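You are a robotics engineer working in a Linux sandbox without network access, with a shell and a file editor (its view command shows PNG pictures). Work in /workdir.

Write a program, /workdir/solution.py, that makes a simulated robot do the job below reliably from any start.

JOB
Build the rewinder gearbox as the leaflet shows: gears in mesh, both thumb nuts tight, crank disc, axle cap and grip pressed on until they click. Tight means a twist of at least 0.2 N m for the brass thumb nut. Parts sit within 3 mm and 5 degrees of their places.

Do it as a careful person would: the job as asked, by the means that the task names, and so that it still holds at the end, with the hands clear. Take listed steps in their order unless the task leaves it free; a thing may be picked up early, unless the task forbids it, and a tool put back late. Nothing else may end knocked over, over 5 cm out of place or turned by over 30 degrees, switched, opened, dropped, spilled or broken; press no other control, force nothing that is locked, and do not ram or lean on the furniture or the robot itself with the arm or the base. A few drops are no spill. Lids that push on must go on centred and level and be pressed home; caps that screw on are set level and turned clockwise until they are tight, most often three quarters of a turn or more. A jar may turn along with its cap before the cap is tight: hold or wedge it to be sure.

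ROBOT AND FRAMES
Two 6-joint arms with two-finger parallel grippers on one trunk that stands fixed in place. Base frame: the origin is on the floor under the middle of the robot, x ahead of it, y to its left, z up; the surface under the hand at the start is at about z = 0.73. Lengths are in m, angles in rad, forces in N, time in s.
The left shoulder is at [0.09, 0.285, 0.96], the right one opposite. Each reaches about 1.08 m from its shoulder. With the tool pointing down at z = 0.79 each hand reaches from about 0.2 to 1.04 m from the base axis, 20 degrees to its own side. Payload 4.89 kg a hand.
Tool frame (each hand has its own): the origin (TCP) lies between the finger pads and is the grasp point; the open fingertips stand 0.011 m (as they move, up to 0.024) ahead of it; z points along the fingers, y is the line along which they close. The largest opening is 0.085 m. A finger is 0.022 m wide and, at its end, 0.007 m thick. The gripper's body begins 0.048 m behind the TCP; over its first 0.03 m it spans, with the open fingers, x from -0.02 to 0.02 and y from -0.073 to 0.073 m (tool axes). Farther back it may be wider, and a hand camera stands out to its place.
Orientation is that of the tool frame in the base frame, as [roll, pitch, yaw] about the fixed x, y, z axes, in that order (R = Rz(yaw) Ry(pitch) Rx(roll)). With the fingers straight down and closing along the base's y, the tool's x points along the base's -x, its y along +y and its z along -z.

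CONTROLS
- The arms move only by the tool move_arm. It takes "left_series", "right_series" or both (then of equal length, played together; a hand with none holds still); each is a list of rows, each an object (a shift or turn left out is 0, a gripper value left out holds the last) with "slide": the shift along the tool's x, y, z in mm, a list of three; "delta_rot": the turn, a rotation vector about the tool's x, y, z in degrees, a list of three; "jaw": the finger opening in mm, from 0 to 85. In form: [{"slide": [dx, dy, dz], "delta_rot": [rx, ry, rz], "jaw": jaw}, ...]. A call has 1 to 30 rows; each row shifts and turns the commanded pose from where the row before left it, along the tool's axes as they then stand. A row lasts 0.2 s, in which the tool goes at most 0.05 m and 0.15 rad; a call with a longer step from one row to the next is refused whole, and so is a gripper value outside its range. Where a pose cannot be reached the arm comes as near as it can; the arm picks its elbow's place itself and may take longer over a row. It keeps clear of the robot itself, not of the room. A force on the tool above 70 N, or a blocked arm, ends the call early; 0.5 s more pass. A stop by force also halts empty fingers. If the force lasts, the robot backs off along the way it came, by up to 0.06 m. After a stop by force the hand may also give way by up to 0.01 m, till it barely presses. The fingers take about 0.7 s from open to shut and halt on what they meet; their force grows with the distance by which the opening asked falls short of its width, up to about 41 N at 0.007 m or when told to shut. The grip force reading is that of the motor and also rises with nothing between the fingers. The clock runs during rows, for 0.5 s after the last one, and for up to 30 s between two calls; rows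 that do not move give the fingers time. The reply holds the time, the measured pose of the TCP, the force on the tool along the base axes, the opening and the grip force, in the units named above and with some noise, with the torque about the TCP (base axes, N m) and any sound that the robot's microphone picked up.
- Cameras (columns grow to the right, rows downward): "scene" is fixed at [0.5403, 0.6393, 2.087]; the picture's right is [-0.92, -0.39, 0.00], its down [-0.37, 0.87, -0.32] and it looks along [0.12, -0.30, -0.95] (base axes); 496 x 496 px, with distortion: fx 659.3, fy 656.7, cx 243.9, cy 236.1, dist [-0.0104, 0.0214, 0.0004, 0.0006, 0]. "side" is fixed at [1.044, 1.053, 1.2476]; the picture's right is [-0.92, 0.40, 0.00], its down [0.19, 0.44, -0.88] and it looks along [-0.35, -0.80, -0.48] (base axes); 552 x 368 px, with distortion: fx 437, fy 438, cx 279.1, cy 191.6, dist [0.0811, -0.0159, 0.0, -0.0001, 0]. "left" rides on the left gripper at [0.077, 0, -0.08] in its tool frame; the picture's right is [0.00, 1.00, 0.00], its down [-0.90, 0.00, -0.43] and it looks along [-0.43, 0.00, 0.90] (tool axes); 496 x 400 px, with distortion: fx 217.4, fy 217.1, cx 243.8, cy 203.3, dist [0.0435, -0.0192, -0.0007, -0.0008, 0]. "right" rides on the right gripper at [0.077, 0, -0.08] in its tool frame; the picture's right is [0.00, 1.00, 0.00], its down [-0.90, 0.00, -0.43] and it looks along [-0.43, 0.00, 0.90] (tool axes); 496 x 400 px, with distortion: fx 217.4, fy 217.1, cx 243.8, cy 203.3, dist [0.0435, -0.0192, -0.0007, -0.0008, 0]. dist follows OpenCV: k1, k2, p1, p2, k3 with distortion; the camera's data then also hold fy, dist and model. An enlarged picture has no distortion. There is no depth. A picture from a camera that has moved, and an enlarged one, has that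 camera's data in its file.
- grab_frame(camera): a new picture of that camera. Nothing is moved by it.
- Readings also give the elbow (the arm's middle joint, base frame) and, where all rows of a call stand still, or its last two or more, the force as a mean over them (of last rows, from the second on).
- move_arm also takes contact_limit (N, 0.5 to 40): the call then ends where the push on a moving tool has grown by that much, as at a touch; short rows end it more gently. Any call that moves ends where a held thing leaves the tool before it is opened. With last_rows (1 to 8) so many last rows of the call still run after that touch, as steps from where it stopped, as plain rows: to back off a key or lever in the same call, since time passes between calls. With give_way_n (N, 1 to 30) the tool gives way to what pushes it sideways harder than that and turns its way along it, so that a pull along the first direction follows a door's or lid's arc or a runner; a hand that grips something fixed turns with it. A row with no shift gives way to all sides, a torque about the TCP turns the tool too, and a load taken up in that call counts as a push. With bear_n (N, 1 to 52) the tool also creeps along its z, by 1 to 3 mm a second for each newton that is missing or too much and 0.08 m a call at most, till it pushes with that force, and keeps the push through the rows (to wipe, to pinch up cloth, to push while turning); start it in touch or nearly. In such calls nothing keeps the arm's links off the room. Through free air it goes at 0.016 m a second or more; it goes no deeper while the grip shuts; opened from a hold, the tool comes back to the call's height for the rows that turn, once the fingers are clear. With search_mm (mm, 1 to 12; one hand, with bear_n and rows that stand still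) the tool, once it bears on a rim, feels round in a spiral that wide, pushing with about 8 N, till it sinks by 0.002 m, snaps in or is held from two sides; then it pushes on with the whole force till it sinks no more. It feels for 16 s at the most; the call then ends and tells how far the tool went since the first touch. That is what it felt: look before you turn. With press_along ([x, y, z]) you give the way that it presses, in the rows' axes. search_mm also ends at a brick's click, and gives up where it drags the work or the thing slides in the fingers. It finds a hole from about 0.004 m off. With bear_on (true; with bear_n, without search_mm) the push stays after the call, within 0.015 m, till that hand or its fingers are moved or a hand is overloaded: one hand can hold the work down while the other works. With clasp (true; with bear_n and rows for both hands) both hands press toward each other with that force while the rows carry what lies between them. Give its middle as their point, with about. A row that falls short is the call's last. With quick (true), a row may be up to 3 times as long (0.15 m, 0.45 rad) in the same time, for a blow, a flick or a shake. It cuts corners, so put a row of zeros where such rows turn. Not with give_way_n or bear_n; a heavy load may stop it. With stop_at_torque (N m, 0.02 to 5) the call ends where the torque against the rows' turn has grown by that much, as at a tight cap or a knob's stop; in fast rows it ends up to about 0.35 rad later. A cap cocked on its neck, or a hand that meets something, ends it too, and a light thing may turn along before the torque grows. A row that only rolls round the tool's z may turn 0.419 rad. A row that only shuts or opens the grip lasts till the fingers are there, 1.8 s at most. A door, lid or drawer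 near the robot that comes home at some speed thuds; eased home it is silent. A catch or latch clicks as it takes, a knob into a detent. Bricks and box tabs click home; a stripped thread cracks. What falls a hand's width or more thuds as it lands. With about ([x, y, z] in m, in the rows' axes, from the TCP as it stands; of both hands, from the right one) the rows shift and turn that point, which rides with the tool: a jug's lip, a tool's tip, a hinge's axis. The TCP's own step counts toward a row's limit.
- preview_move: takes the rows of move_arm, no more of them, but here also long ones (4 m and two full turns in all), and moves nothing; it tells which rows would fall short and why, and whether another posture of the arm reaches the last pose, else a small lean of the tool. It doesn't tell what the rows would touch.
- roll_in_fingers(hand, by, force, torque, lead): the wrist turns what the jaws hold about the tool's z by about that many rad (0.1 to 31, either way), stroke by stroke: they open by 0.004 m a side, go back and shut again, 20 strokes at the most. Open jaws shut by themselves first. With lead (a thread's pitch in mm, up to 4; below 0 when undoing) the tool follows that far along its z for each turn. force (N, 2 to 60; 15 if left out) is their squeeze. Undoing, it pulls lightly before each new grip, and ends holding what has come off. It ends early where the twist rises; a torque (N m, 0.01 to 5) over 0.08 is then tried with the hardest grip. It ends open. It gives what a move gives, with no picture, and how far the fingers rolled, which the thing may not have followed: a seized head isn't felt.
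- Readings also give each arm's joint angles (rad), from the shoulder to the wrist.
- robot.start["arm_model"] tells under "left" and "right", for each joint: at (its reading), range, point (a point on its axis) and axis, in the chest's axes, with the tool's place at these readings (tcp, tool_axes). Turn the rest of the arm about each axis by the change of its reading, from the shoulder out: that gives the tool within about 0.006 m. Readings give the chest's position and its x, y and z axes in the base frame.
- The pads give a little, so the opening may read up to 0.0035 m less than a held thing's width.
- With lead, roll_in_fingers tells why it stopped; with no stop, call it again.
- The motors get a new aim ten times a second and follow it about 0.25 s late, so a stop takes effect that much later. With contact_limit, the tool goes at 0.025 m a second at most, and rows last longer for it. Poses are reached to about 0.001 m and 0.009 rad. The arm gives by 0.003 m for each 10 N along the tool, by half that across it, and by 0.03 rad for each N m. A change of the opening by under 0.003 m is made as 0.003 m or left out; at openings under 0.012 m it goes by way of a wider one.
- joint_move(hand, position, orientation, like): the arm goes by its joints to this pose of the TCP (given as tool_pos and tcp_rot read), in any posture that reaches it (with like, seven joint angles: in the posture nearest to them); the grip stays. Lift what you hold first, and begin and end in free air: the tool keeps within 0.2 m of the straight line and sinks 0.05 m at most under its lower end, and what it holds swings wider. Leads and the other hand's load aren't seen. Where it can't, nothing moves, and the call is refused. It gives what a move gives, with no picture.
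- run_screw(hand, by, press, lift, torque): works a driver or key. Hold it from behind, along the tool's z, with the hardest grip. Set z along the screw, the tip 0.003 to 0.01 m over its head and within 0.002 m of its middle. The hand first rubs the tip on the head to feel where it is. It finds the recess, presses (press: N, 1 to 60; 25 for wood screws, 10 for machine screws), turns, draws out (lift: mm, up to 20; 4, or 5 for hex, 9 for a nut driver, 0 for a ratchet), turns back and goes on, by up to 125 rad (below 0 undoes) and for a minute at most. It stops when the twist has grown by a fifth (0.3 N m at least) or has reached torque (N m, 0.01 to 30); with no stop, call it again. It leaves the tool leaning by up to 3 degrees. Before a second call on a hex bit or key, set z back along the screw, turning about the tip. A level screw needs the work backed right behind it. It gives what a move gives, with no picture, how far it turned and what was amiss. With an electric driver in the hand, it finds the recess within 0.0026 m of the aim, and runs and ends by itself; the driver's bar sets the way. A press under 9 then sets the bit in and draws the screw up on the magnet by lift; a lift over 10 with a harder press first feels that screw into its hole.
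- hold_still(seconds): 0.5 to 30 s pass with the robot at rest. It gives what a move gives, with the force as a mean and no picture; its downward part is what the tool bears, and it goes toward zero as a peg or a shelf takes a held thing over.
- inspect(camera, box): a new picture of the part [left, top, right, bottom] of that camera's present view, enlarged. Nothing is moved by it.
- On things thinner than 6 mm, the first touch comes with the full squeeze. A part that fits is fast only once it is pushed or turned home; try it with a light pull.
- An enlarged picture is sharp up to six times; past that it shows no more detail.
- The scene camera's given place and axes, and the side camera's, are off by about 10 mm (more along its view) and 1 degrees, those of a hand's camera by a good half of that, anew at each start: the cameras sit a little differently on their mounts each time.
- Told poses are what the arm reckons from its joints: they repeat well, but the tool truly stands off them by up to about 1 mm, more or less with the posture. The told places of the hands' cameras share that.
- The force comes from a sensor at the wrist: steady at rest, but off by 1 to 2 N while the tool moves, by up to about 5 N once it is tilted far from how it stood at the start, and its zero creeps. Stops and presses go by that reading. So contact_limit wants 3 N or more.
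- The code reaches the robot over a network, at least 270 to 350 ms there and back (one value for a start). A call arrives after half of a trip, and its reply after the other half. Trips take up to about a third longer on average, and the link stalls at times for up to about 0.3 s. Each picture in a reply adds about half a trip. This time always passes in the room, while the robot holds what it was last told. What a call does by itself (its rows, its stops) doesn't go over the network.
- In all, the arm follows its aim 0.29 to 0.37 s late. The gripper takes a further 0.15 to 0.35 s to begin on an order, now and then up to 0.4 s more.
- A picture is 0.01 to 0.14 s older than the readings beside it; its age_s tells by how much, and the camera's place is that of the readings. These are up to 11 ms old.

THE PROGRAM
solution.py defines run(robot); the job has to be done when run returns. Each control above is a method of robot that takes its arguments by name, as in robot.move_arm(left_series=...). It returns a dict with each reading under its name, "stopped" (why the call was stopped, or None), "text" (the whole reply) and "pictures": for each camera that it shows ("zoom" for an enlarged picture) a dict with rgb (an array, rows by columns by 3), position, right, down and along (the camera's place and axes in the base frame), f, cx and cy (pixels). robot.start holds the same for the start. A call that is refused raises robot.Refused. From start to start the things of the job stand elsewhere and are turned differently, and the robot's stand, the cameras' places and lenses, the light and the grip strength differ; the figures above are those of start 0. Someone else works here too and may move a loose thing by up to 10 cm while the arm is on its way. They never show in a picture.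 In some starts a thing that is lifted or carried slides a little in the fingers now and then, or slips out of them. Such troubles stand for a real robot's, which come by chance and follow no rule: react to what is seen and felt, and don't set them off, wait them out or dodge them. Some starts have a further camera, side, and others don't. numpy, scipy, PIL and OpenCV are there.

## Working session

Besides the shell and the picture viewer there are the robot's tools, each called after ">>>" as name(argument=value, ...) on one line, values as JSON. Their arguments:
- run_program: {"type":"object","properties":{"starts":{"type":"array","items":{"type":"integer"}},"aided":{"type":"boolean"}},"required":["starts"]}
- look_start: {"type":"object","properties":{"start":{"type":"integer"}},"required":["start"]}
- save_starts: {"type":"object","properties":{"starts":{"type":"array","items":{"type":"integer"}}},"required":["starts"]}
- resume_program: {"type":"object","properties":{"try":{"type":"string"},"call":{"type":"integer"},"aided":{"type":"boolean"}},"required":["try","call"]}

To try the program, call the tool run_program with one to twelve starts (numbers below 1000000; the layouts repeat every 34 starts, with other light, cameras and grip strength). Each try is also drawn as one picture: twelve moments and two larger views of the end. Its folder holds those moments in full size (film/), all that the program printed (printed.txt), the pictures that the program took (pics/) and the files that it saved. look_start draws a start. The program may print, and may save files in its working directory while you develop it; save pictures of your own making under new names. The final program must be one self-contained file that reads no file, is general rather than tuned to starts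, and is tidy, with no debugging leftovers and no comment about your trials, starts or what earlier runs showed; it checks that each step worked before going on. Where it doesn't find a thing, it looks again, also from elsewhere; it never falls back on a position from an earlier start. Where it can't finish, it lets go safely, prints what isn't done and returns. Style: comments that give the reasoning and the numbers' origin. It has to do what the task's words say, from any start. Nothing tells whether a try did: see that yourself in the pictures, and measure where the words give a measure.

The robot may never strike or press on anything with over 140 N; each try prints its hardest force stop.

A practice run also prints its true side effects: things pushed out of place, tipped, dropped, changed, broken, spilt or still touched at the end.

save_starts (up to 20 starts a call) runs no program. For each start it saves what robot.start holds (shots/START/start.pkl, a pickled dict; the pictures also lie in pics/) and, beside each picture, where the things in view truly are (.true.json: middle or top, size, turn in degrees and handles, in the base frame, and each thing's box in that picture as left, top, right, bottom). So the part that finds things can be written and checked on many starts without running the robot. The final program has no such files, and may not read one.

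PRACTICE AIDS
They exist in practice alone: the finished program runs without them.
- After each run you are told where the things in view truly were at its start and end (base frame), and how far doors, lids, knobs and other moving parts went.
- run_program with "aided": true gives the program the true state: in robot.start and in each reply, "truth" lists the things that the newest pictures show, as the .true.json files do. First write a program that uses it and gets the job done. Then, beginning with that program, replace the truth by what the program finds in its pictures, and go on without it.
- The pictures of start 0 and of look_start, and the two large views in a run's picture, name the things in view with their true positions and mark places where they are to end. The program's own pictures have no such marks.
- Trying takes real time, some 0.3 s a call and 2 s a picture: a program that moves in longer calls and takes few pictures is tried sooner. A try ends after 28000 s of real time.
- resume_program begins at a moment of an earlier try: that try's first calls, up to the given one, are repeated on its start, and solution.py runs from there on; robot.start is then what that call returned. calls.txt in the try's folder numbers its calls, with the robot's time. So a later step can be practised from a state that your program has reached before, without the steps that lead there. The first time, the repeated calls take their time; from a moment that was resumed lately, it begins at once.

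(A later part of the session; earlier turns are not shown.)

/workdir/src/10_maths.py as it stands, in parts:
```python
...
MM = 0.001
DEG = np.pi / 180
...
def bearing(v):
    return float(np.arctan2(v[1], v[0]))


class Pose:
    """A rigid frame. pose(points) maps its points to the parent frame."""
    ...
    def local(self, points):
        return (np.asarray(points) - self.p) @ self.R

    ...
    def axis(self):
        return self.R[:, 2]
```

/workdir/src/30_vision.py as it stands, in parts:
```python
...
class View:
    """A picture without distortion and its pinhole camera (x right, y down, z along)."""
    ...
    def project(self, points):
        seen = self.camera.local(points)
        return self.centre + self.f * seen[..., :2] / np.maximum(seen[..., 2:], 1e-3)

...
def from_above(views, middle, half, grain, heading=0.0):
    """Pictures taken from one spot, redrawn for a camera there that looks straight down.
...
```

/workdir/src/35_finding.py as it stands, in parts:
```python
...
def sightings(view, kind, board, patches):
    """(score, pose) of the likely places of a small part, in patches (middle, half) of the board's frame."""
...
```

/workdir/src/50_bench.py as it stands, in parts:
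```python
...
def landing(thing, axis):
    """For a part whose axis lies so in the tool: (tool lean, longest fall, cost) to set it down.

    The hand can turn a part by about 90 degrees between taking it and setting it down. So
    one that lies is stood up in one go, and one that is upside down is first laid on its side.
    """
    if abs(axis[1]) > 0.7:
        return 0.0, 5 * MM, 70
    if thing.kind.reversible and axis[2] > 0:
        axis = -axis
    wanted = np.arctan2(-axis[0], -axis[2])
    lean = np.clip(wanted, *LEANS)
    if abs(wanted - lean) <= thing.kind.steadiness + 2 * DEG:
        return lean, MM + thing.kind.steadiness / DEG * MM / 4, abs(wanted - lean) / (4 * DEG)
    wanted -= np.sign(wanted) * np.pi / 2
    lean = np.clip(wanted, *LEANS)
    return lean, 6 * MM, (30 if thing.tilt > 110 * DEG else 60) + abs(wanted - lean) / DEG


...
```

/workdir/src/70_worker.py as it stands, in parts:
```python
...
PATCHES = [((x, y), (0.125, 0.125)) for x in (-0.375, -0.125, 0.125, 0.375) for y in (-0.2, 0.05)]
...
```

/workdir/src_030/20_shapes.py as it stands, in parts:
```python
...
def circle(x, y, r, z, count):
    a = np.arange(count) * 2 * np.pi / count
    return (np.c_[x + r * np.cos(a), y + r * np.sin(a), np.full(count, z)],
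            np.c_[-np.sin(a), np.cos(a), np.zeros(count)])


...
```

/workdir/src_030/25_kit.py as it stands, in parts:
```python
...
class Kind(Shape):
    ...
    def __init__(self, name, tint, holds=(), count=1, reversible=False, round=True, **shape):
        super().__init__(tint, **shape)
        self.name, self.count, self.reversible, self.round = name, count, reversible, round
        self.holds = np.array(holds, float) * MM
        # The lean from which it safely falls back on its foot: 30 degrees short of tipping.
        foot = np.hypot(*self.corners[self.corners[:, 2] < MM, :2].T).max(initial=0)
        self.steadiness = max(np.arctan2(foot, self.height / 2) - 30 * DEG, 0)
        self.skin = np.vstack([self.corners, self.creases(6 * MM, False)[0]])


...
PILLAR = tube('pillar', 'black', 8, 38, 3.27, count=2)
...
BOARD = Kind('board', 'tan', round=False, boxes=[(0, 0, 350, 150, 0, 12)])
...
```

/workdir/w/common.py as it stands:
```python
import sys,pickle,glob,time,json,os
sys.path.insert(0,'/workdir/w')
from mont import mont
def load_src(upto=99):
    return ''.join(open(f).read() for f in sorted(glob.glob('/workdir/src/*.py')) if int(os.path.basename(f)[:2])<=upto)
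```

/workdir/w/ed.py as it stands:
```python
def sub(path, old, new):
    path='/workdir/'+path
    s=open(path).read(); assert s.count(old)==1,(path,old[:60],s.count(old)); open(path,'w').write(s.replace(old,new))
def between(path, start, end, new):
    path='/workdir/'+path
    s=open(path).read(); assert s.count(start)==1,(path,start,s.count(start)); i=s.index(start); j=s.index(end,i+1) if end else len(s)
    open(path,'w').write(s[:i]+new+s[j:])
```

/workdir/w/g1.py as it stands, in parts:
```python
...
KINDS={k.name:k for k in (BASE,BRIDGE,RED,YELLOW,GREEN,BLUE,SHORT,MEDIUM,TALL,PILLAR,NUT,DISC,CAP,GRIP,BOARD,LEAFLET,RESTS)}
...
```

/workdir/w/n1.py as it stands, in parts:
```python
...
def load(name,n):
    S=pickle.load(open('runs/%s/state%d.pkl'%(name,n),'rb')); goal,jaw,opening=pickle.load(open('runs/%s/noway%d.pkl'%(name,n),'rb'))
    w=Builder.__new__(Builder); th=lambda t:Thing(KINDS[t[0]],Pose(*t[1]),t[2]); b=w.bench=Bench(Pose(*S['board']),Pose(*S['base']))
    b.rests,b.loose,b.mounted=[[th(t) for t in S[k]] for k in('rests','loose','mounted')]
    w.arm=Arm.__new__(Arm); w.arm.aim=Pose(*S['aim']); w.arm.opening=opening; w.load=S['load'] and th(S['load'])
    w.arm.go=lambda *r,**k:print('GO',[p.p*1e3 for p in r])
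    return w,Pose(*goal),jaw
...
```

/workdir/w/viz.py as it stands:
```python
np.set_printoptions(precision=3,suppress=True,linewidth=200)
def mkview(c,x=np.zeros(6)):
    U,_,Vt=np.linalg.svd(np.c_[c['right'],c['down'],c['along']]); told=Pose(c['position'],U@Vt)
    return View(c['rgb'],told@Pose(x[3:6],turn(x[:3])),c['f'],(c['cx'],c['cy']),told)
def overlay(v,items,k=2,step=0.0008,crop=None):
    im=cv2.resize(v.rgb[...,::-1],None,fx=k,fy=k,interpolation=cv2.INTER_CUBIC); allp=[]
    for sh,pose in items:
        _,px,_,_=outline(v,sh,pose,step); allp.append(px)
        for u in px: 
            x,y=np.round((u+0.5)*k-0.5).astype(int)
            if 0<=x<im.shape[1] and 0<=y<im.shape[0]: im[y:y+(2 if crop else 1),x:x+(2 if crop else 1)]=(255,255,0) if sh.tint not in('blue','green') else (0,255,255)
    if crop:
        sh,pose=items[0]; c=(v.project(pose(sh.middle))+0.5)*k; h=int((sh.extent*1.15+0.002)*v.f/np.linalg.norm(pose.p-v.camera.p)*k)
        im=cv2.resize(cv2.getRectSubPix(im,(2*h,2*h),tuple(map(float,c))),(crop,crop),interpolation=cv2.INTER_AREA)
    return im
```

>>> run_program(starts=[100,101,102,103,105,107,108,110,113,116,117,119])

```text
start 100: the program ran to its end; ended at 1423 s after 602 calls; force stops 0; side effects: none; picture: runs/038_start100/film.png
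truly, at the start (base frame, m): gearbox base middle [0.766, 0.366, 0.777], turned -135.0 degrees; train gear middle [1.026, 0.548, 0.76], turned -42.0 degrees; short gear spacer middle [0.698, 0.592, 0.734], turned -144.0 degrees; train gear middle [0.923, 0.372, 0.755], turned 45.0 degrees; medium gear spacer middle [0.812, 0.635, 0.751], turned 102.0 degrees; train gear middle [0.967, 0.696, 0.744], turned -144.0 degrees; tall gear spacer middle [0.875, 0.55, 0.755], turned -40.0 degrees; train gear middle [0.647, 0.532, 0.743], turned 90.0 degrees; gearbox pillar middle [0.746, 0.252, 0.761], turned -84.0 degrees; gearbox pillar middle [0.672, 0.069, 0.749], turned 167.0 degrees; gearbox bridge middle [0.674, 0.436, 0.754], turned -135.0 degrees; brass thumb nut middle [0.548, 0.492, 0.737], turned -102.0 degrees; brass thumb nut middle [0.614, 0.227, 0.748], turned 177.0 degrees; crank disc middle [0.578, 0.081, 0.756], turned 61.0 degrees; axle cap middle [0.478, 0.24, 0.749], turned -93.0 degrees; crank grip middle [0.547, 0.185, 0.748], turned 54.0 degrees
truly, at the end (base frame, m): gearbox base middle [0.766, 0.366, 0.777], turned -135.0 degrees; train gear middle [0.803, 0.403, 0.769], turned 58.0 degrees; short gear spacer middle [0.779, 0.378, 0.755], turned -123.0 degrees; train gear middle [0.779, 0.378, 0.773], turned 103.0 degrees; medium gear spacer middle [0.754, 0.354, 0.76], turned 120.0 degrees; train gear middle [0.754, 0.354, 0.777], turned 122.0 degrees; tall gear spacer middle [0.73, 0.329, 0.764], turned -11.0 degrees; train gear middle [0.73, 0.329, 0.791], turned 105.0 degrees; gearbox pillar middle [0.84, 0.439, 0.769], turned -37.0 degrees; gearbox pillar middle [0.693, 0.292, 0.769], turned -132.0 degrees; gearbox bridge middle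 [0.767, 0.366, 0.791], turned -135.0 degrees; brass thumb nut middle [0.84, 0.439, 0.8], turned -102.0 degrees; brass thumb nut middle [0.693, 0.292, 0.8], turned -156.0 degrees; crank disc middle [0.73, 0.329, 0.809], turned -134.0 degrees; axle cap middle [0.73, 0.329, 0.812], turned -48.0 degrees; crank grip middle [0.718, 0.317, 0.818], turned 131.0 degrees
The gearbox is built.
[]

start 101: the program ran to its end; ended at 1417 s after 606 calls; force stops 0; side effects: none; picture: runs/038_start101/film.png
truly, at the start (base frame, m): gearbox base middle [0.801, 0.33, 0.777], turned -135.0 degrees; train gear middle [0.997, 0.652, 0.755], turned 42.0 degrees; short gear spacer middle [0.725, 0.557, 0.734], turned 163.0 degrees; train gear middle [0.901, 0.305, 0.755], turned -59.0 degrees; medium gear spacer middle [0.851, 0.533, 0.751], turned 108.0 degrees; train gear middle [1.02, 0.564, 0.75], turned -124.0 degrees; tall gear spacer middle [0.76, 0.551, 0.737], turned 46.0 degrees; train gear middle [0.817, 0.64, 0.743], turned 173.0 degrees; gearbox pillar middle [0.851, 0.226, 0.761], turned -137.0 degrees; gearbox pillar middle [0.725, 0.054, 0.749], turned 132.0 degrees; gearbox bridge middle [0.709, 0.401, 0.754], turned -135.0 degrees; brass thumb nut middle [0.578, 0.317, 0.748], turned 162.0 degrees; brass thumb nut middle [0.429, 0.19, 0.739], turned -73.0 degrees; crank disc middle [0.593, 0.209, 0.756], turned -123.0 degrees; axle cap middle [0.549, 0.102, 0.749], turned -45.0 degrees; crank grip middle [0.647, 0.138, 0.748], turned 61.0 degrees
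truly, at the end (base frame, m): gearbox base middle [0.802, 0.331, 0.777], turned -135.0 degrees; train gear middle [0.839, 0.367, 0.769], turned 150.0 degrees; short gear spacer middle [0.815, 0.343, 0.755], turned -168.0 degrees; train gear middle [0.815, 0.343, 0.773], turned -12.0 degrees; medium gear spacer middle [0.79, 0.318, 0.76], turned 143.0 degrees; train gear middle [0.79, 0.319, 0.777], turned -10.0 degrees; tall gear spacer middle [0.766, 0.294, 0.764], turned -99.0 degrees; train gear middle [0.766, 0.294, 0.791], turned -157.0 degrees; gearbox pillar middle [0.728, 0.257, 0.769], turned -93.0 degrees; gearbox pillar middle [0.876, 0.403, 0.769], turned -166.0 degrees; gearbox bridge middle [0.802, 0.331, 0.791], turned -135.0 degrees; brass thumb nut middle [0.876, 0.404, 0.8], turned -168.0 degrees; brass thumb nut middle [0.728, 0.257, 0.8], turned -77.0 degrees; crank disc middle [0.765, 0.294, 0.809], turned -131.0 degrees; axle cap middle [0.765, 0.294, 0.812], turned 14.0 degrees; crank grip middle [0.754, 0.281, 0.818], turned 148.0 degrees
The gearbox is built.
['pick thumb nut']

start 102: the program ran to its end; ended at 1392 s after 589 calls; force stops 0; side effects: none; picture: runs/038_start102/film.png
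truly, at the start (base frame, m): gearbox base middle [0.801, 0.26, 0.777], turned -135.0 degrees; train gear middle [0.868, 0.616, 0.748], turned 15.0 degrees; short gear spacer middle [0.906, 0.497, 0.746], turned 178.0 degrees; train gear middle [0.944, 0.284, 0.755], turned 76.0 degrees; medium gear spacer middle [0.682, 0.446, 0.739], turned 109.0 degrees; train gear middle [0.967, 0.565, 0.75], turned 115.0 degrees; tall gear spacer middle [0.738, 0.508, 0.743], turned -7.0 degrees; train gear middle [0.806, 0.532, 0.75], turned 125.0 degrees; gearbox pillar middle [0.867, 0.225, 0.761], turned 96.0 degrees; gearbox pillar middle [0.726, -0.013, 0.749], turned 159.0 degrees; gearbox bridge middle [0.709, 0.33, 0.754], turned -135.0 degrees; brass thumb nut middle [0.59, 0.384, 0.737], turned -44.0 degrees; brass thumb nut middle [0.489, 0.112, 0.748], turned 8.0 degrees; crank disc middle [0.641, 0.009, 0.756], turned -64.0 degrees; axle cap middle [0.52, 0.163, 0.749], turned 117.0 degrees; crank grip middle [0.572, 0.065, 0.748], turned 13.0 degrees
truly, at the end (base frame, m): gearbox base middle [0.8, 0.261, 0.777], turned -135.0 degrees; train gear middle [0.836, 0.298, 0.769], turned 21.0 degrees; short gear spacer middle [0.811, 0.273, 0.755], turned -146.0 degrees; train gear middle [0.812, 0.273, 0.773], turned 134.0 degrees; medium gear spacer middle [0.787, 0.248, 0.76], turned 142.0 degrees; train gear middle [0.787, 0.248, 0.777], turned 140.0 degrees; tall gear spacer middle [0.763, 0.224, 0.764], turned 26.0 degrees; train gear middle [0.763, 0.224, 0.791], turned 143.0 degrees; gearbox pillar middle [0.726, 0.186, 0.769], turned 142.0 degrees; gearbox pillar middle [0.873, 0.334, 0.769], turned -142.0 degrees; gearbox bridge middle [0.8, 0.261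, 0.791], turned -135.0 degrees; brass thumb nut middle [0.726, 0.187, 0.8], turned -28.0 degrees; brass thumb nut middle [0.873, 0.334, 0.8], turned 51.0 degrees; crank disc middle [0.763, 0.224, 0.809], turned -132.0 degrees; axle cap middle [0.763, 0.224, 0.812], turned 177.0 degrees; crank grip middle [0.751, 0.211, 0.818], turned 142.0 degrees
The gearbox is built.
[]

start 103: the program ran to its end; ended at 1784 s after 763 calls; force stops 0; side effects: none; picture: runs/038_start103/film.png
truly, at the start (base frame, m): gearbox base middle [0.907, 0.083, 0.777], turned -135.0 degrees; train gear middle [1.016, 0.385, 0.76], turned 156.0 degrees; short gear spacer middle [0.892, 0.164, 0.746], turned -154.0 degrees; train gear middle [1.068, 0.107, 0.755], turned 44.0 degrees; medium gear spacer middle [0.792, 0.264, 0.739], turned 134.0 degrees; train gear middle [1.102, 0.324, 0.75], turned 89.0 degrees; tall gear spacer middle [0.927, 0.32, 0.755], turned -122.0 degrees; train gear middle [0.87, 0.337, 0.743], turned -125.0 degrees; gearbox pillar middle [0.852, -0.145, 0.761], turned -92.0 degrees; gearbox pillar middle [0.798, -0.231, 0.749], turned -92.0 degrees; gearbox bridge middle [0.815, 0.153, 0.754], turned -135.0 degrees; brass thumb nut middle [0.737, 0.227, 0.737], turned 168.0 degrees; brass thumb nut middle [0.702, -0.206, 0.748], turned 68.0 degrees; crank disc middle [0.638, 0.037, 0.756], turned -2.0 degrees; axle cap middle [0.591, -0.081, 0.749], turned -120.0 degrees; crank grip middle [0.805, -0.097, 0.748], turned 52.0 degrees
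truly, at the end (base frame, m): gearbox base middle [0.867, 0.081, 0.777], turned -118.0 degrees; train gear middle [0.891, 0.126, 0.769], turned -53.0 degrees; short gear spacer middle [0.875, 0.096, 0.755], turned -69.0 degrees; train gear middle [0.875, 0.096, 0.773], turned 51.0 degrees; medium gear spacer middle [0.858, 0.065, 0.76], turned -166.0 degrees; train gear middle [0.859, 0.066, 0.777], turned -111.0 degrees; tall gear spacer middle [0.842, 0.035, 0.764], turned -61.0 degrees; train gear middle [0.842, 0.035, 0.791], turned -63.0 degrees; gearbox pillar middle [0.916, 0.172, 0.769], turned 93.0 degrees; gearbox pillar middle [0.817, -0.011, 0.769], turned 108.0 degrees; gearbox bridge middle [0.867, 0.081, 0.791], turned -118.0 degrees; brass thumb nut middle [0.916, 0.172, 0.8], turned -144.0 degrees; brass thumb nut middle [0.817, -0.011, 0.8], turned 142.0 degrees; crank disc middle [0.842, 0.035, 0.809], turned -119.0 degrees; axle cap middle [0.842, 0.035, 0.812], turned -27.0 degrees; crank grip middle [0.834, 0.02, 0.818], turned 131.0 degrees
The gearbox is built.
['pick crank disc', 'stopped in row 5 (left hand): the held t']

start 105: the program ran to its end; ended at 1667 s after 698 calls; force stops 0; side effects: none; picture: runs/038_start105/film.png
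truly, at the start (base frame, m): gearbox base middle [0.801, 0.33, 0.777], turned -135.0 degrees; train gear middle [1.094, 0.554, 0.756], turned -173.0 degrees; short gear spacer middle [0.754, 0.647, 0.734], turned -52.0 degrees; train gear middle [0.832, 0.245, 0.755], turned 138.0 degrees; medium gear spacer middle [0.713, 0.535, 0.739], turned -80.0 degrees; train gear middle [1.007, 0.604, 0.751], turned -16.0 degrees; tall gear spacer middle [0.858, 0.548, 0.755], turned -108.0 degrees; train gear middle [0.787, 0.576, 0.751], turned 117.0 degrees; gearbox pillar middle [0.874, 0.288, 0.761], turned 39.0 degrees; gearbox pillar middle [0.701, 0.033, 0.749], turned 165.0 degrees; gearbox bridge middle [0.709, 0.401, 0.754], turned -135.0 degrees; brass thumb nut middle [0.711, 0.189, 0.748], turned -172.0 degrees; brass thumb nut middle [0.537, 0.287, 0.748], turned 25.0 degrees; crank disc middle [0.584, 0.18, 0.756], turned 83.0 degrees; axle cap middle [0.463, 0.125, 0.736], turned -69.0 degrees; crank grip middle [0.493, 0.199, 0.748], turned -10.0 degrees
truly, at the end (base frame, m): gearbox base middle [0.799, 0.332, 0.777], turned -135.0 degrees; train gear middle [0.836, 0.369, 0.769], turned -52.0 degrees; short gear spacer middle [0.811, 0.344, 0.755], turned -33.0 degrees; train gear middle [0.812, 0.344, 0.773], turned -169.0 degrees; medium gear spacer middle [0.787, 0.32, 0.76], turned -58.0 degrees; train gear middle [0.787, 0.32, 0.777], turned 100.0 degrees; tall gear spacer middle [0.762, 0.296, 0.764], turned -79.0 degrees; train gear middle [0.762, 0.296, 0.791], turned 143.0 degrees; gearbox pillar middle [0.725, 0.259, 0.769], turned 84.0 degrees; gearbox pillar middle [0.873, 0.405, 0.769], turned -116.0 degrees; gearbox bridge middle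 [0.799, 0.333, 0.791], turned -135.0 degrees; brass thumb nut middle [0.725, 0.259, 0.8], turned -74.0 degrees; brass thumb nut middle [0.873, 0.405, 0.8], turned 54.0 degrees; crank disc middle [0.762, 0.296, 0.809], turned -134.0 degrees; axle cap middle [0.762, 0.296, 0.812], turned 171.0 degrees; crank grip middle [0.75, 0.283, 0.818], turned 164.0 degrees
The gearbox is built.
['stopped in row 5 (left hand): the held t', 'stopped in row 13 (left hand): the held ']

start 107: the program ran to its end; ended at 2076 s after 950 calls; force stops 0; side effects: none; picture: runs/038_start107/film.png
truly, at the start (base frame, m): gearbox base middle [0.801, 0.33, 0.777], turned -135.0 degrees; train gear middle [1.073, 0.503, 0.76], turned -111.0 degrees; short gear spacer middle [0.75, 0.494, 0.746], turned -150.0 degrees; train gear middle [0.955, 0.366, 0.755], turned 32.0 degrees; medium gear spacer middle [0.807, 0.618, 0.737], turned -134.0 degrees; train gear middle [0.989, 0.607, 0.75], turned 123.0 degrees; tall gear spacer middle [0.726, 0.534, 0.743], turned 83.0 degrees; train gear middle [0.88, 0.518, 0.755], turned -158.0 degrees; gearbox pillar middle [0.939, 0.301, 0.761], turned 41.0 degrees; gearbox pillar middle [0.62, 0.019, 0.761], turned -176.0 degrees; gearbox bridge middle [0.709, 0.401, 0.754], turned -135.0 degrees; brass thumb nut middle [0.715, 0.186, 0.748], turned -14.0 degrees; brass thumb nut middle [0.519, 0.1, 0.739], turned 160.0 degrees; crank disc middle [0.601, 0.211, 0.756], turned -139.0 degrees; axle cap middle [0.523, 0.217, 0.749], turned 52.0 degrees; crank grip middle [0.565, 0.037, 0.736], turned 167.0 degrees
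truly, at the end (base frame, m): gearbox base middle [0.801, 0.331, 0.777], turned -135.0 degrees; train gear middle [0.838, 0.368, 0.769], turned 157.0 degrees; short gear spacer middle [0.813, 0.343, 0.755], turned -58.0 degrees; train gear middle [0.814, 0.343, 0.773], turned 76.0 degrees; medium gear spacer middle [0.789, 0.319, 0.76], turned 149.0 degrees; train gear middle [0.789, 0.319, 0.777], turned 154.0 degrees; tall gear spacer middle [0.764, 0.294, 0.764], turned 119.0 degrees; train gear middle [0.765, 0.294, 0.791], turned -121.0 degrees; gearbox pillar middle [0.728, 0.257, 0.769], turned 102.0 degrees; gearbox pillar middle [0.875, 0.404, 0.769], turned -104.0 degrees; gearbox bridge middle [0.801, 0.331, 0.791], turned -135.0 degrees; brass thumb nut middle [0.875, 0.404, 0.8], turned -15.0 degrees; brass thumb nut middle [0.728, 0.257, 0.8], turned 158.0 degrees; crank disc middle [0.765, 0.294, 0.809], turned -133.0 degrees; axle cap middle [0.765, 0.294, 0.812], turned 99.0 degrees; crank grip middle [0.753, 0.282, 0.818], turned 2.0 degrees
The gearbox is built.
['stopped in row 16 (left hand): the held ', 'pick red gear', 'the red gear could not be taken', 'stopped in row 4 (left hand): the held t', 'stopped in row 10 (left hand): the held ', 'the grip has shifted in the fingers']

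start 108: the program ran to its end; ended at 1373 s after 602 calls; force stops 0; side effects: none; picture: runs/038_start108/film.png
truly, at the start (base frame, m): gearbox base middle [0.73, 0.33, 0.777], turned -135.0 degrees; train gear middle [0.946, 0.44, 0.76], turned -12.0 degrees; short gear spacer middle [0.776, 0.537, 0.746], turned 14.0 degrees; train gear middle [0.89, 0.369, 0.755], turned -148.0 degrees; medium gear spacer middle [0.763, 0.65, 0.739], turned 47.0 degrees; train gear middle [0.903, 0.599, 0.75], turned -25.0 degrees; tall gear spacer middle [0.787, 0.622, 0.755], turned 19.0 degrees; train gear middle [0.655, 0.547, 0.743], turned 89.0 degrees; gearbox pillar middle [0.828, 0.257, 0.761], turned 154.0 degrees; gearbox pillar middle [0.622, 0.07, 0.761], turned -113.0 degrees; gearbox bridge middle [0.639, 0.401, 0.754], turned -135.0 degrees; brass thumb nut middle [0.602, 0.206, 0.748], turned -99.0 degrees; brass thumb nut middle [0.513, 0.086, 0.748], turned -13.0 degrees; crank disc middle [0.411, 0.235, 0.756], turned -66.0 degrees; axle cap middle [0.463, 0.114, 0.749], turned -139.0 degrees; crank grip middle [0.486, 0.247, 0.748], turned -157.0 degrees
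truly, at the end (base frame, m): gearbox base middle [0.728, 0.33, 0.777], turned -135.0 degrees; train gear middle [0.765, 0.367, 0.769], turned 36.0 degrees; short gear spacer middle [0.741, 0.342, 0.755], turned 43.0 degrees; train gear middle [0.741, 0.343, 0.773], turned -103.0 degrees; medium gear spacer middle [0.716, 0.318, 0.76], turned 140.0 degrees; train gear middle [0.717, 0.318, 0.777], turned 5.0 degrees; tall gear spacer middle [0.692, 0.294, 0.764], turned 35.0 degrees; train gear middle [0.692, 0.294, 0.791], turned 105.0 degrees; gearbox pillar middle [0.802, 0.403, 0.769], turned -146.0 degrees; gearbox pillar middle [0.655, 0.257, 0.769], turned -59.0 degrees; gearbox bridge middle [0.728, 0.331, 0.791], turned -135.0 degrees; brass thumb nut middle [0.655, 0.257, 0.8], turned -71.0 degrees; brass thumb nut middle [0.802, 0.404, 0.8], turned 49.0 degrees; crank disc middle [0.692, 0.294, 0.809], turned -135.0 degrees; axle cap middle [0.692, 0.294, 0.812], turned -79.0 degrees; crank grip middle [0.68, 0.281, 0.818], turned 147.0 degrees
The gearbox is built.
[]

start 110: the program ran to its end; ended at 1463 s after 627 calls; force stops 0; side effects: none; picture: runs/038_start110/film.png
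truly, at the start (base frame, m): gearbox base middle [0.766, 0.366, 0.777], turned -135.0 degrees; train gear middle [0.897, 0.679, 0.76], turned -134.0 degrees; short gear spacer middle [0.821, 0.672, 0.734], turned -156.0 degrees; train gear middle [0.938, 0.412, 0.755], turned 146.0 degrees; medium gear spacer middle [0.938, 0.57, 0.751], turned 161.0 degrees; train gear middle [0.998, 0.538, 0.75], turned -119.0 degrees; tall gear spacer middle [0.838, 0.629, 0.755], turned 140.0 degrees; train gear middle [0.768, 0.659, 0.743], turned 47.0 degrees; gearbox pillar middle [0.852, 0.274, 0.761], turned -34.0 degrees; gearbox pillar middle [0.66, 0.115, 0.761], turned 152.0 degrees; gearbox bridge middle [0.674, 0.436, 0.754], turned -135.0 degrees; brass thumb nut middle [0.561, 0.429, 0.737], turned 56.0 degrees; brass thumb nut middle [0.592, 0.1, 0.748], turned -81.0 degrees; crank disc middle [0.618, 0.223, 0.756], turned 68.0 degrees; axle cap middle [0.467, 0.13, 0.737], turned -47.0 degrees; crank grip middle [0.438, 0.223, 0.748], turned -36.0 degrees
truly, at the end (base frame, m): gearbox base middle [0.763, 0.366, 0.777], turned -135.0 degrees; train gear middle [0.799, 0.403, 0.769], turned -118.0 degrees; short gear spacer middle [0.775, 0.379, 0.755], turned -60.0 degrees; train gear middle [0.775, 0.378, 0.773], turned 176.0 degrees; medium gear spacer middle [0.751, 0.354, 0.76], turned -169.0 degrees; train gear middle [0.751, 0.354, 0.777], turned -84.0 degrees; tall gear spacer middle [0.727, 0.329, 0.764], turned 152.0 degrees; train gear middle [0.727, 0.329, 0.791], turned 68.0 degrees; gearbox pillar middle [0.69, 0.292, 0.769], turned 41.0 degrees; gearbox pillar middle [0.836, 0.44, 0.769], turned -148.0 degrees; gearbox bridge middle [0.763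, 0.366, 0.791], turned -135.0 degrees; brass thumb nut middle [0.836, 0.44, 0.8], turned 117.0 degrees; brass thumb nut middle [0.69, 0.292, 0.8], turned -40.0 degrees; crank disc middle [0.727, 0.329, 0.809], turned -134.0 degrees; axle cap middle [0.726, 0.329, 0.812], turned 14.0 degrees; crank grip middle [0.714, 0.317, 0.818], turned 154.0 degrees
The gearbox is built.
[]

start 113: the program ran to its end; ended at 1468 s after 622 calls; force stops 0; side effects: none; picture: runs/038_start113/film.png
truly, at the start (base frame, m): gearbox base middle [0.742, 0.34, 0.777], turned 33.0 degrees; train gear middle [1.031, 0.556, 0.754], turned -2.0 degrees; short gear spacer middle [0.81, 0.626, 0.746], turned 32.0 degrees; train gear middle [0.906, 0.354, 0.755], turned -139.0 degrees; medium gear spacer middle [0.676, 0.56, 0.737], turned 52.0 degrees; train gear middle [0.973, 0.479, 0.75], turned 167.0 degrees; tall gear spacer middle [0.653, 0.563, 0.743], turned -117.0 degrees; train gear middle [0.764, 0.673, 0.743], turned 40.0 degrees; gearbox pillar middle [0.844, 0.298, 0.761], turned 141.0 degrees; gearbox pillar middle [0.665, 0.059, 0.749], turned -158.0 degrees; gearbox bridge middle [0.639, 0.401, 0.754], turned -135.0 degrees; brass thumb nut middle [0.519, 0.41, 0.737], turned -53.0 degrees; brass thumb nut middle [0.503, 0.273, 0.748], turned -13.0 degrees; crank disc middle [0.511, 0.1, 0.756], turned -25.0 degrees; axle cap middle [0.463, 0.065, 0.737], turned 87.0 degrees; crank grip middle [0.525, 0.186, 0.748], turned -14.0 degrees
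truly, at the end (base frame, m): gearbox base middle [0.742, 0.34, 0.777], turned 32.0 degrees; train gear middle [0.698, 0.313, 0.769], turned -83.0 degrees; short gear spacer middle [0.727, 0.331, 0.755], turned 37.0 degrees; train gear middle [0.727, 0.331, 0.773], turned -100.0 degrees; medium gear spacer middle [0.757, 0.349, 0.76], turned 88.0 degrees; train gear middle [0.757, 0.35, 0.777], turned -168.0 degrees; tall gear spacer middle [0.786, 0.368, 0.764], turned -114.0 degrees; train gear middle [0.786, 0.368, 0.792], turned 40.0 degrees; gearbox pillar middle [0.83, 0.396, 0.769], turned 175.0 degrees; gearbox pillar middle [0.654, 0.284, 0.769], turned -126.0 degrees; gearbox bridge middle [0.743, 0.34, 0.791], turned 32.0 degrees; brass thumb nut middle [0.654, 0.284, 0.8], turned -52.0 degrees; brass thumb nut middle [0.83, 0.396, 0.8], turned 0.0 degrees; crank disc middle [0.786, 0.368, 0.809], turned 31.0 degrees; axle cap middle [0.786, 0.368, 0.812], turned 106.0 degrees; crank grip middle [0.801, 0.377, 0.818], turned 115.0 degrees
The gearbox is built.
['stopped in row 1 (left hand): the held t']

start 116: the program ran to its end; ended at 1390 s after 596 calls; force stops 0; side effects: none; picture: runs/038_start116/film.png
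truly, at the start (base frame, m): gearbox base middle [0.766, 0.295, 0.777], turned -135.0 degrees; train gear middle [0.916, 0.617, 0.76], turned 21.0 degrees; short gear spacer middle [0.762, 0.646, 0.734], turned 18.0 degrees; train gear middle [0.888, 0.298, 0.755], turned 175.0 degrees; medium gear spacer middle [0.835, 0.463, 0.751], turned -48.0 degrees; train gear middle [0.997, 0.441, 0.75], turned 41.0 degrees; tall gear spacer middle [0.936, 0.498, 0.755], turned -86.0 degrees; train gear middle [0.657, 0.444, 0.752], turned 3.0 degrees; gearbox pillar middle [0.932, 0.361, 0.761], turned 28.0 degrees; gearbox pillar middle [0.644, 0.049, 0.761], turned 170.0 degrees; gearbox bridge middle [0.674, 0.366, 0.754], turned -135.0 degrees; brass thumb nut middle [0.572, 0.234, 0.748], turned 165.0 degrees; brass thumb nut middle [0.503, 0.199, 0.748], turned -62.0 degrees; crank disc middle [0.457, 0.122, 0.756], turned -21.0 degrees; axle cap middle [0.488, 0.036, 0.737], turned 120.0 degrees; crank grip middle [0.643, 0.106, 0.748], turned -15.0 degrees
truly, at the end (base frame, m): gearbox base middle [0.765, 0.295, 0.777], turned -135.0 degrees; train gear middle [0.802, 0.332, 0.769], turned 54.0 degrees; short gear spacer middle [0.778, 0.307, 0.755], turned 33.0 degrees; train gear middle [0.778, 0.308, 0.773], turned -140.0 degrees; medium gear spacer middle [0.753, 0.283, 0.76], turned -13.0 degrees; train gear middle [0.753, 0.283, 0.777], turned 79.0 degrees; tall gear spacer middle [0.729, 0.259, 0.764], turned -55.0 degrees; train gear middle [0.729, 0.259, 0.791], turned 16.0 degrees; gearbox pillar middle [0.692, 0.221, 0.769], turned 73.0 degrees; gearbox pillar middle [0.838, 0.369, 0.769], turned -129.0 degrees; gearbox bridge middle [0.766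, 0.295, 0.791], turned -135.0 degrees; brass thumb nut middle [0.692, 0.221, 0.8], turned -164.0 degrees; brass thumb nut middle [0.839, 0.369, 0.8], turned -17.0 degrees; crank disc middle [0.729, 0.259, 0.809], turned -86.0 degrees; axle cap middle [0.729, 0.258, 0.812], turned -150.0 degrees; crank grip middle [0.73, 0.241, 0.818], turned 162.0 degrees
The gearbox is built.
[]

start 117: the program ran to its end; ended at 1358 s after 599 calls; force stops 0; side effects: none; picture: runs/038_start117/film.png
truly, at the start (base frame, m): gearbox base middle [0.73, 0.401, 0.777], turned -135.0 degrees; train gear middle [0.907, 0.586, 0.76], turned 22.0 degrees; short gear spacer middle [0.618, 0.579, 0.734], turned 160.0 degrees; train gear middle [0.846, 0.395, 0.755], turned -12.0 degrees; medium gear spacer middle [0.73, 0.593, 0.751], turned 9.0 degrees; train gear middle [1.007, 0.633, 0.747], turned -148.0 degrees; tall gear spacer middle [0.802, 0.564, 0.755], turned 49.0 degrees; train gear middle [0.742, 0.717, 0.743], turned 17.0 degrees; gearbox pillar middle [0.736, 0.301, 0.761], turned -50.0 degrees; gearbox pillar middle [0.621, 0.185, 0.761], turned -135.0 degrees; gearbox bridge middle [0.639, 0.472, 0.754], turned -135.0 degrees; brass thumb nut middle [0.589, 0.282, 0.748], turned 144.0 degrees; brass thumb nut middle [0.425, 0.217, 0.748], turned -148.0 degrees; crank disc middle [0.481, 0.17, 0.756], turned -31.0 degrees; axle cap middle [0.627, 0.224, 0.749], turned -128.0 degrees; crank grip middle [0.537, 0.28, 0.748], turned 0.0 degrees
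truly, at the end (base frame, m): gearbox base middle [0.731, 0.402, 0.777], turned -136.0 degrees; train gear middle [0.768, 0.439, 0.769], turned 26.0 degrees; short gear spacer middle [0.744, 0.414, 0.755], turned 172.0 degrees; train gear middle [0.744, 0.414, 0.773], turned 25.0 degrees; medium gear spacer middle [0.719, 0.39, 0.76], turned 25.0 degrees; train gear middle [0.719, 0.39, 0.777], turned -26.0 degrees; tall gear spacer middle [0.694, 0.366, 0.764], turned 76.0 degrees; train gear middle [0.694, 0.366, 0.791], turned 31.0 degrees; gearbox pillar middle [0.657, 0.329, 0.769], turned -6.0 degrees; gearbox pillar middle [0.805, 0.475, 0.769], turned -75.0 degrees; gearbox bridge middle [0.731, 0.402, 0.791], turned -136.0 degrees; brass thumb nut middle [0.657, 0.329, 0.8], turned 172.0 degrees; brass thumb nut middle [0.805, 0.475, 0.8], turned -103.0 degrees; crank disc middle [0.694, 0.366, 0.809], turned -136.0 degrees; axle cap middle [0.694, 0.366, 0.812], turned -83.0 degrees; crank grip middle [0.682, 0.354, 0.818], turned 116.0 degrees
The gearbox is built.
['stopped in row 4 (left hand): the held t']

start 119: the program ran to its end; ended at 1680 s after 734 calls; force stops 0; side effects: none; picture: runs/038_start119/film.png
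truly, at the start (base frame, m): gearbox base middle [0.801, 0.26, 0.777], turned -135.0 degrees; train gear middle [0.948, 0.54, 0.76], turned -66.0 degrees; short gear spacer middle [0.769, 0.494, 0.735], turned -26.0 degrees; train gear middle [1.007, 0.32, 0.755], turned -142.0 degrees; medium gear spacer middle [0.776, 0.327, 0.751], turned -91.0 degrees; train gear middle [0.915, 0.627, 0.747], turned -118.0 degrees; tall gear spacer middle [0.836, 0.513, 0.755], turned 87.0 degrees; train gear middle [0.883, 0.438, 0.755], turned -104.0 degrees; gearbox pillar middle [0.943, 0.221, 0.761], turned 44.0 degrees; gearbox pillar middle [0.695, 0.002, 0.761], turned 73.0 degrees; gearbox bridge middle [0.709, 0.33, 0.754], turned -135.0 degrees; brass thumb nut middle [0.606, 0.393, 0.737], turned 23.0 degrees; brass thumb nut middle [0.597, 0.008, 0.748], turned 2.0 degrees; crank disc middle [0.674, 0.09, 0.756], turned -152.0 degrees; axle cap middle [0.544, 0.133, 0.749], turned 21.0 degrees; crank grip middle [0.509, 0.186, 0.748], turned -74.0 degrees
truly, at the end (base frame, m): gearbox base middle [0.802, 0.261, 0.777], turned -135.0 degrees; train gear middle [0.838, 0.298, 0.769], turned -40.0 degrees; short gear spacer middle [0.814, 0.273, 0.755], turned 54.0 degrees; train gear middle [0.814, 0.273, 0.773], turned 68.0 degrees; medium gear spacer middle [0.789, 0.248, 0.76], turned -9.0 degrees; train gear middle [0.789, 0.249, 0.777], turned -104.0 degrees; tall gear spacer middle [0.765, 0.224, 0.765], turned 125.0 degrees; train gear middle [0.765, 0.224, 0.792], turned -71.0 degrees; gearbox pillar middle [0.728, 0.187, 0.769], turned 120.0 degrees; gearbox pillar middle [0.875, 0.334, 0.769], turned 148.0 degrees; gearbox bridge middle [0.802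, 0.261, 0.791], turned -135.0 degrees; brass thumb nut middle [0.875, 0.334, 0.8], turned 38.0 degrees; brass thumb nut middle [0.728, 0.188, 0.8], turned 60.0 degrees; crank disc middle [0.765, 0.224, 0.809], turned -132.0 degrees; axle cap middle [0.765, 0.224, 0.812], turned 81.0 degrees; crank grip middle [0.753, 0.211, 0.818], turned 140.0 degrees
The gearbox is built.
['stopped in row 4 (left hand): the held t']
```

```bash
cd /workdir; grep -vE "  feel|  base True|  load|roll_in|borne|bear_n" runs/038_start107/log.txt | cut -c1-175 | sed -n '17,75p'; python3 w/stats.py 038 | grep -E "bridge|nut|borne|base|pillar"; grep -h "seat bridge" runs/038*/log.txt | sed 's/.*top/top/' | tr '\n' ' '; grep -c "base False" runs/038*/log.txt | tr '\n' ' '; grep -h "stock missing" runs/038*/log.txt | sed 's/.*missing//' | tr '\n' ' '
```

```text
107 235s examine red gear sure 0.56/0.97 [1072.43  501.82  760.26] len 405 tilt 0 low 12.3
125 245s AFAR
130 266s examine pillar GONE 0.28/0.34 [620.77  15.84 760.02] len 23 tilt 11 low 9.9
134 277s examine pillar sure 0.70/0.79 [939.02 300.36 761.02] len 205 tilt 0 low 12.0
134 277s on hand [ 76.98  -0.1  -79.43] stock missing []
134 277s === STEP 0 red gear state134
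139 292s pick red gear True 0.63 shift [-0.51 -0.18  0.16] tilt 30 lean 30 w 11.8/11.6 [16.71 -0.   40.16]
143 306s set down [654.19 122.5  759.6 ] tilt 0
147 311s examine red gear sure 0.54/0.96 [655.41 123.37 760.13] len 387 tilt 0 low 12.1
152 328s pick red gear True 0.66 shift [0.49 0.06 0.24] tilt 0 lean 0 w 11.8/12.0 [-0.08 -0.   43.37]
153 332s    ~ move_arm {} stopped in row 16 (left hand): the held thing left the tool; the commanded pose is now the measured one []
153 332s go failed [837.55 365.91 856.95] [ 0.  0. -1.] off [-41.35 -55.41  44.25] [ -0.3    0.05 -13.97] stretch 0.682 roll 0.68 in -0.00
153 332s TROUBLE in travel stopped in row 16 (left hand): the held thing left the tool; the commanded pose is now the measured one
155 335s recovered, load False
164 341s seat red gear False 0.06/0.00 [-0.    0.   41.77] tilt 0.0 top 41.8
168 347s examine red gear GONE 0.18/0.00 [789.44 324.24 788.44] len 85 tilt 120 low 43.4
186 357s AFAR
190 374s examine red gear GONE 0.29/0.00 [723.24 522.27 751.8 ] len 105 tilt 99 low 0.3
195 388s examine red gear sure 0.54/0.90 [764.24 205.25 757.  ] len 246 tilt 125 low 11.8
201 411s pick red gear True 0.53 shift [-0.2   0.77  0.02] tilt 24 lean 15 w 51.4/51.6 [ 3.41 -0.   14.7 ]
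205 422s set down [654.12 122.43 764.76] tilt 90
209 426s examine red gear sure 0.51/0.94 [656.56 134.89 757.66] len 248 tilt 125 low 12.4
215 449s pick red gear True 0.63 shift [ 0.26 -0.   -0.18] tilt 28 lean -8 w 11.8/12.0 [-27.62   0.    18.25]
219 461s set down [654.04 122.5  765.1 ] tilt 90
223 466s examine red gear sure 0.45/0.94 [641.51 122.8  757.63] len 242 tilt 125 low 12.4
228 482s pick red gear True 0.58 shift [-0.4   0.19 -0.  ] tilt 28 lean -8 w 11.8/11.6 [-27.78  -0.    18.85]
232 492s set down [654.13 122.42 765.12] tilt 90
238 503s examine red gear sure 0.51/0.81 [641.55 122.49 756.51] len 288 tilt 125 low 11.3
244 519s pick red gear False 0.64 shift [ 0.95 -0.41 -0.05] tilt 28 lean -8 w 11.8/32.4 None
248 524s examine red gear sure 0.50/0.93 [641.94 122.34 757.28] len 264 tilt 126 low 12.0
253 540s pick red gear True 0.55 shift [ 0.2  -0.21 -0.11] tilt 28 lean -8 w 11.8/12.0 [-27.57   0.    18.87]
257 550s set down [654.04 122.63 765.08] tilt 90
261 555s examine red gear sure 0.50/0.93 [643.01 122.98 757.37] len 266 tilt 126 low 12.0
266 570s pick red gear True 0.57 shift [ 0.03  0.1  -0.22] tilt 28 lean -8 w 11.8/12.0 [-28.15   0.    18.86]
270 580s set down [654.03 122.56 765.05] tilt 90
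274 585s examine red gear sure 0.48/0.94 [642.64 127.21 758.01] len 260 tilt 126 low 12.7
279 600s pick red gear True 0.61 shift [-0.21  0.26  0.01] tilt 28 lean -8 w 11.8/12.0 [-29.22  -0.    17.5 ]
283 610s set down [654.11 122.45 765.11] tilt 90
289 622s examine red gear sure 0.52/0.80 [640.92 127.15 756.56] len 295 tilt 125 low 11.4
294 637s pick red gear True 0.68 shift [ 0.99 -0.44 -0.07] tilt 28 lean -8 w 11.8/11.6 [-28.19   0.    18.34]
298 647s set down [654.05 122.46 765.05] tilt 90
298 647s TROUBLE in step the red gear could not be taken
300 651s recovered, load False
309 658s seat red gear False 0.07/0.02 [ 0.03 -0.   39.41] tilt 0.1 top 39.4
313 665s examine red gear sure 0.59/0.86 [654.91 126.05 767.73] len 343 tilt 90 low 14.3
318 682s pick red gear True 0.65 shift [-1.02 -0.37  0.13] tilt 47 lean -52 w 11.8/12.0 [-26.2    0.    35.12]
323 697s set down [654.06 122.44 759.59] tilt 0
327 704s examine red gear sure 0.58/0.96 [653.86 121.95 760.66] len 410 tilt 0 low 12.7
332 718s pick red gear True 0.65 shift [-0.01 -0.38  0.09] tilt 0 lean 0 w 11.8/12.0 [-0.06 -0.   44.34]
343 737s lift 0 lower red gear 1.2
350 744s seat red gear True 0.60/0.96 [-0.26 -0.1  -0.05] tilt 0.6 top 0.2
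350 744s === STEP 1 short spacer state350
355 758s pick short spacer True 0.88 shift [0.9  0.15 0.01] tilt 0 lean 0 w 14.0/14.0 [ 0.61  0.   27.73]
366 775s lift 6 lower short spacer -1.1
373 785s seat short spacer True 0.94/0.34 [ 0.03  0.08 -0.32] tilt 0.1 top -0.3
373 785s === STEP 2 yellow gear state373
378 800s pick yellow gear True 0.66 shift [0.33 0.23 0.3 ] tilt 0 lean 0 w 11.8/11.6 [-0.32  0.   42.43]
389 816s lift 0 lower yellow gear 0.5
396 823s seat yellow gear True 0.64/0.96 [-0.11  0.07  0.11] tilt 0.6 top 0.4
base 472 0.43 0.69 0.86
borne 24 0.31 0.40 0.42
lower bridge 12 0.00 0.35 1.30
lower pillar 24 -0.70 0.25 1.30
lower thumb nut 24 -0.40 1.00 1.90
seat bridge 12 0.65 0.80 0.88 | 0.56 0.82 0.87 | -0.07 0.46 2.04 | 0.00 0.30 0.40
seat pillar 24 0.63 0.81 0.88 | 0.68 0.92 1.00 | -0.70 0.05 1.98 | 0.00 0.20 1.00
seat thumb nut 24 0.68 0.80 0.86 | 0.86 0.90 0.92 | 5.57 6.10 7.33 | 0.20 0.55 0.80
seat thumb nut home 24 0.71 0.80 0.87 | 0.84 0.86 0.92 | -0.21 0.49 2.12 | 0.50 0.70 0.90
top 0.9 top 1.7 top 1.2 top 0.7 top 2.5 top 0.4 top 0.6 top 0.3 top 0.7 top 1.6 top 0.9 top 0.4 runs/038_start100/log.txt:0 runs/038_start101/log.txt:0 runs/038_start102/log.txt:0 runs/038_start103/log.txt:0 runs/038_start105/log.txt:1 runs/038_start107/log.txt:0 runs/038_start108/log.txt:0 runs/038_start110/log.txt:0 runs/038_start113/log.txt:0 runs/038_start116/log.txt:0 runs/038_start117/log.txt:0 runs/038_start119/log.txt:0  []  []  []  []  []  []  []  []  []  []  []  ['pillar'] 
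```

```bash
cd /workdir && cat > /tmp/e.py <<'E'
from ed import *
sub('src/25_kit.py',"""        # The lean from which it safely falls back on its foot: 30 degrees short of tipping.
        foot = np.hypot(*self.corners[self.corners[:, 2] < MM, :2].T).max(initial=0)
        self.steadiness = max(np.arctan2(foot, self.height / 2) - 30 * DEG, 0)
""","""        # The lean from which it safely falls back on its foot: 30 degrees short of tipping.
        # A wheel has its weight within 8 mm of a foot 50 mm wide, so that it tips only at over 72 degrees.
        foot = np.hypot(*self.corners[self.corners[:, 2] < MM, :2].T).max(initial=0)
        self.steadiness = 62 * DEG if foot > 20 * MM else max(np.arctan2(foot, self.height / 2) - 30 * DEG, 0)
""")
sub('src/50_bench.py',"""        return lean, MM + thing.kind.steadiness / DEG * MM / 4, abs(wanted - lean) / (4 * DEG)
""","""        return lean, MM + min(thing.kind.steadiness / DEG / 4, 7) * MM, abs(wanted - lean) / (4 * DEG)
""")
E
python3 - <<'E'
import sys; sys.path.insert(0,'/workdir/w')
from g1 import *
print({k:round(v.steadiness/DEG,1) for k,v in KINDS.items()})
E
PYTHONPATH=w python3 /tmp/e.py; grep -vE "  feel|  base True|  load|roll_in|borne|bear_n" runs/038_start119/log.txt | cut -c1-150 | grep -E "pillar|AFAR|ABOVE|STEP 0"; grep -h "examine.*sure" runs/0[23]*/log.txt | awk '{for(i=1;i<=NF;i++) if($i=="tilt" && $(i+1)>100) print $4,$5,$(i+1)}' | sort | uniq -c
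```

```text
{'base': np.float64(42.1), 'bridge': np.float64(58.5), 'red gear': np.float64(22.6), 'yellow gear': np.float64(30.2), 'green gear': np.float64(40.1), 'blue gear': np.float64(30.2), 'short spacer': np.float64(27.3), 'medium spacer': np.float64(7.9), 'tall spacer': 0.0, 'pillar': 0.0, 'thumb nut': np.float64(13.4), 'crank disc': np.float64(30.4), 'axle cap': np.float64(15.0), 'grip': 0.0, 'board': np.float64(59.1), 'leaflet': np.float64(24.7), 'bridge rests': np.float64(60.0)}
93 209s examine pillar sure 0.71/0.84 [694.9    2.4  760.62] len 175 tilt 0 low 11.6
105 236s examine pillar GONE 0.21/0.19 [342.51  24.73 758.87] len 41 tilt 67 low 14.2
127 258s AFAR
133 282s examine pillar GONE 0.22/0.05 [351.42  20.54 766.21] len 67 tilt 43 low 16.8
142 304s examine pillar GONE 0.25/0.23 [321.18 228.7  740.53] len 46 tilt 89 low 2.3
146 312s examine pillar GONE 0.17/0.26 [368.6   -1.06 757.51] len 39 tilt 74 low 14.8
146 312s on hand [ 76.86  -0.01 -79.67] stock missing ['pillar']
146 312s === STEP 0 red gear state146
357 701s === STEP 7 pillar state357
362 717s pick pillar True 0.81 shift [ 0.02 -0.17 -0.09] tilt 0 lean 0 w 16.0/15.7 [-0.37 -0.   46.18]
374 752s lift 0 lower pillar 0.8
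380 762s seat pillar True 0.86/0.97 [0.03 0.13 0.09] tilt 0.1 top 0.1
380 762s === STEP 8 pillar state380
399 771s AFAR
404 793s examine pillar GONE 0.20/0.23 [369.22  18.81 759.21] len 50 tilt 60 low 12.8
408 805s examine pillar GONE 0.15/0.45 [307.26 232.41 759.58] len 36 tilt 89 low 21.3
416 824s examine pillar GONE 0.30/0.01 [379.76 -17.67 758.61] len 87 tilt 90 low 20.6
435 859s ABOVE
443 878s examine pillar sure 0.72/0.78 [942.4  221.7  760.96] len 168 tilt 0 low 12.0
448 893s pick pillar True 0.75 shift [ 0.19 -0.28 -0.1 ] tilt 0 lean 0 w 16.0/16.0 [-0.01 -0.   47.14]
460 929s lift 0 lower pillar -0.4
468 941s seat pillar True 0.73/0.97 [ 0.1   0.17 -0.7 ] tilt 0.0 top -0.7
      1 axle cap 180
      5 red gear 125
      3 red gear 126
      4 thumb nut 180
```

```bash
cd /workdir && cat > /tmp/q.py <<'E'
import sys; sys.path.insert(0,'w')
from g1 import *
d='runs/038_start119/'
S=pickle.load(open(d+'state146.pkl','rb')); board=Pose(*S['board']); err=Pose(*S['scene'])
print(board.local(np.array([.9424,.2217,.76]))*1e3)
f=sorted(glob.glob(d+'scene*.pkl'))[0]
vs=[View(cv2.imdecode(a,1),err@Pose(*t),f,c,Pose(*t)) for a,t,f,c in pickle.load(open(f,'rb'))]
m=from_above(vs[1:], board((0, -0.05, BOARD.height)), (0.54, 0.32), 0.6 * MM, bearing(board.R[:, 0]))
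im=m.rgb[...,::-1].copy()
for s,p in sightings(m,PILLAR,board,PATCHES)[:22]:
    print(round(s,1),(board.local(p(PILLAR.middle))*1e3).round(),round(p.axis[2],1)); cv2.circle(im,tuple(m.project(p(PILLAR.middle)).astype(int)),30,(0,0,255),2)
cv2.imwrite('/tmp/m.png',cv2.resize(im,None,fx=.6,fy=.6,interpolation=cv2.INTER_AREA))
E
python3 /tmp/q.py
```

```text
[-73.28 146.84  30.64]
139.4 [257. 129.  31.] 1.0
109.0 [ 475. -119.    8.] 0.0
106.5 [270. 134.  20.] 0.0
104.2 [ 364. -286.    8.] 0.0
99.4 [256. 124.  20.] 0.0
96.7 [ 492. -118.    8.] 0.0
96.0 [-71. 150.  31.] 1.0
95.2 [ 362. -269.    8.] 0.0
89.3 [-87. 158.   8.] 0.0
71.5 [-60. 158.   8.] 0.0
66.9 [-34. 159.   8.] 0.0
66.4 [-95. 158.   8.] 0.0
63.8 [ 62. -92.  31.] 1.0
61.9 [-334. -163.    8.] 0.0
60.4 [ 70. -95.  20.] 0.0
57.7 [ 59. -86.  20.] 0.0
54.9 [ 71. -98.  31.] 1.0
54.4 [ 78. -88.  20.] 0.0
53.9 [-325. -146.   20.] 0.0
52.5 [272. 133.  31.] 1.0
52.2 [-480.  -86.    8.] 0.0
51.1 [-140. -165.   19.] 1.0
```

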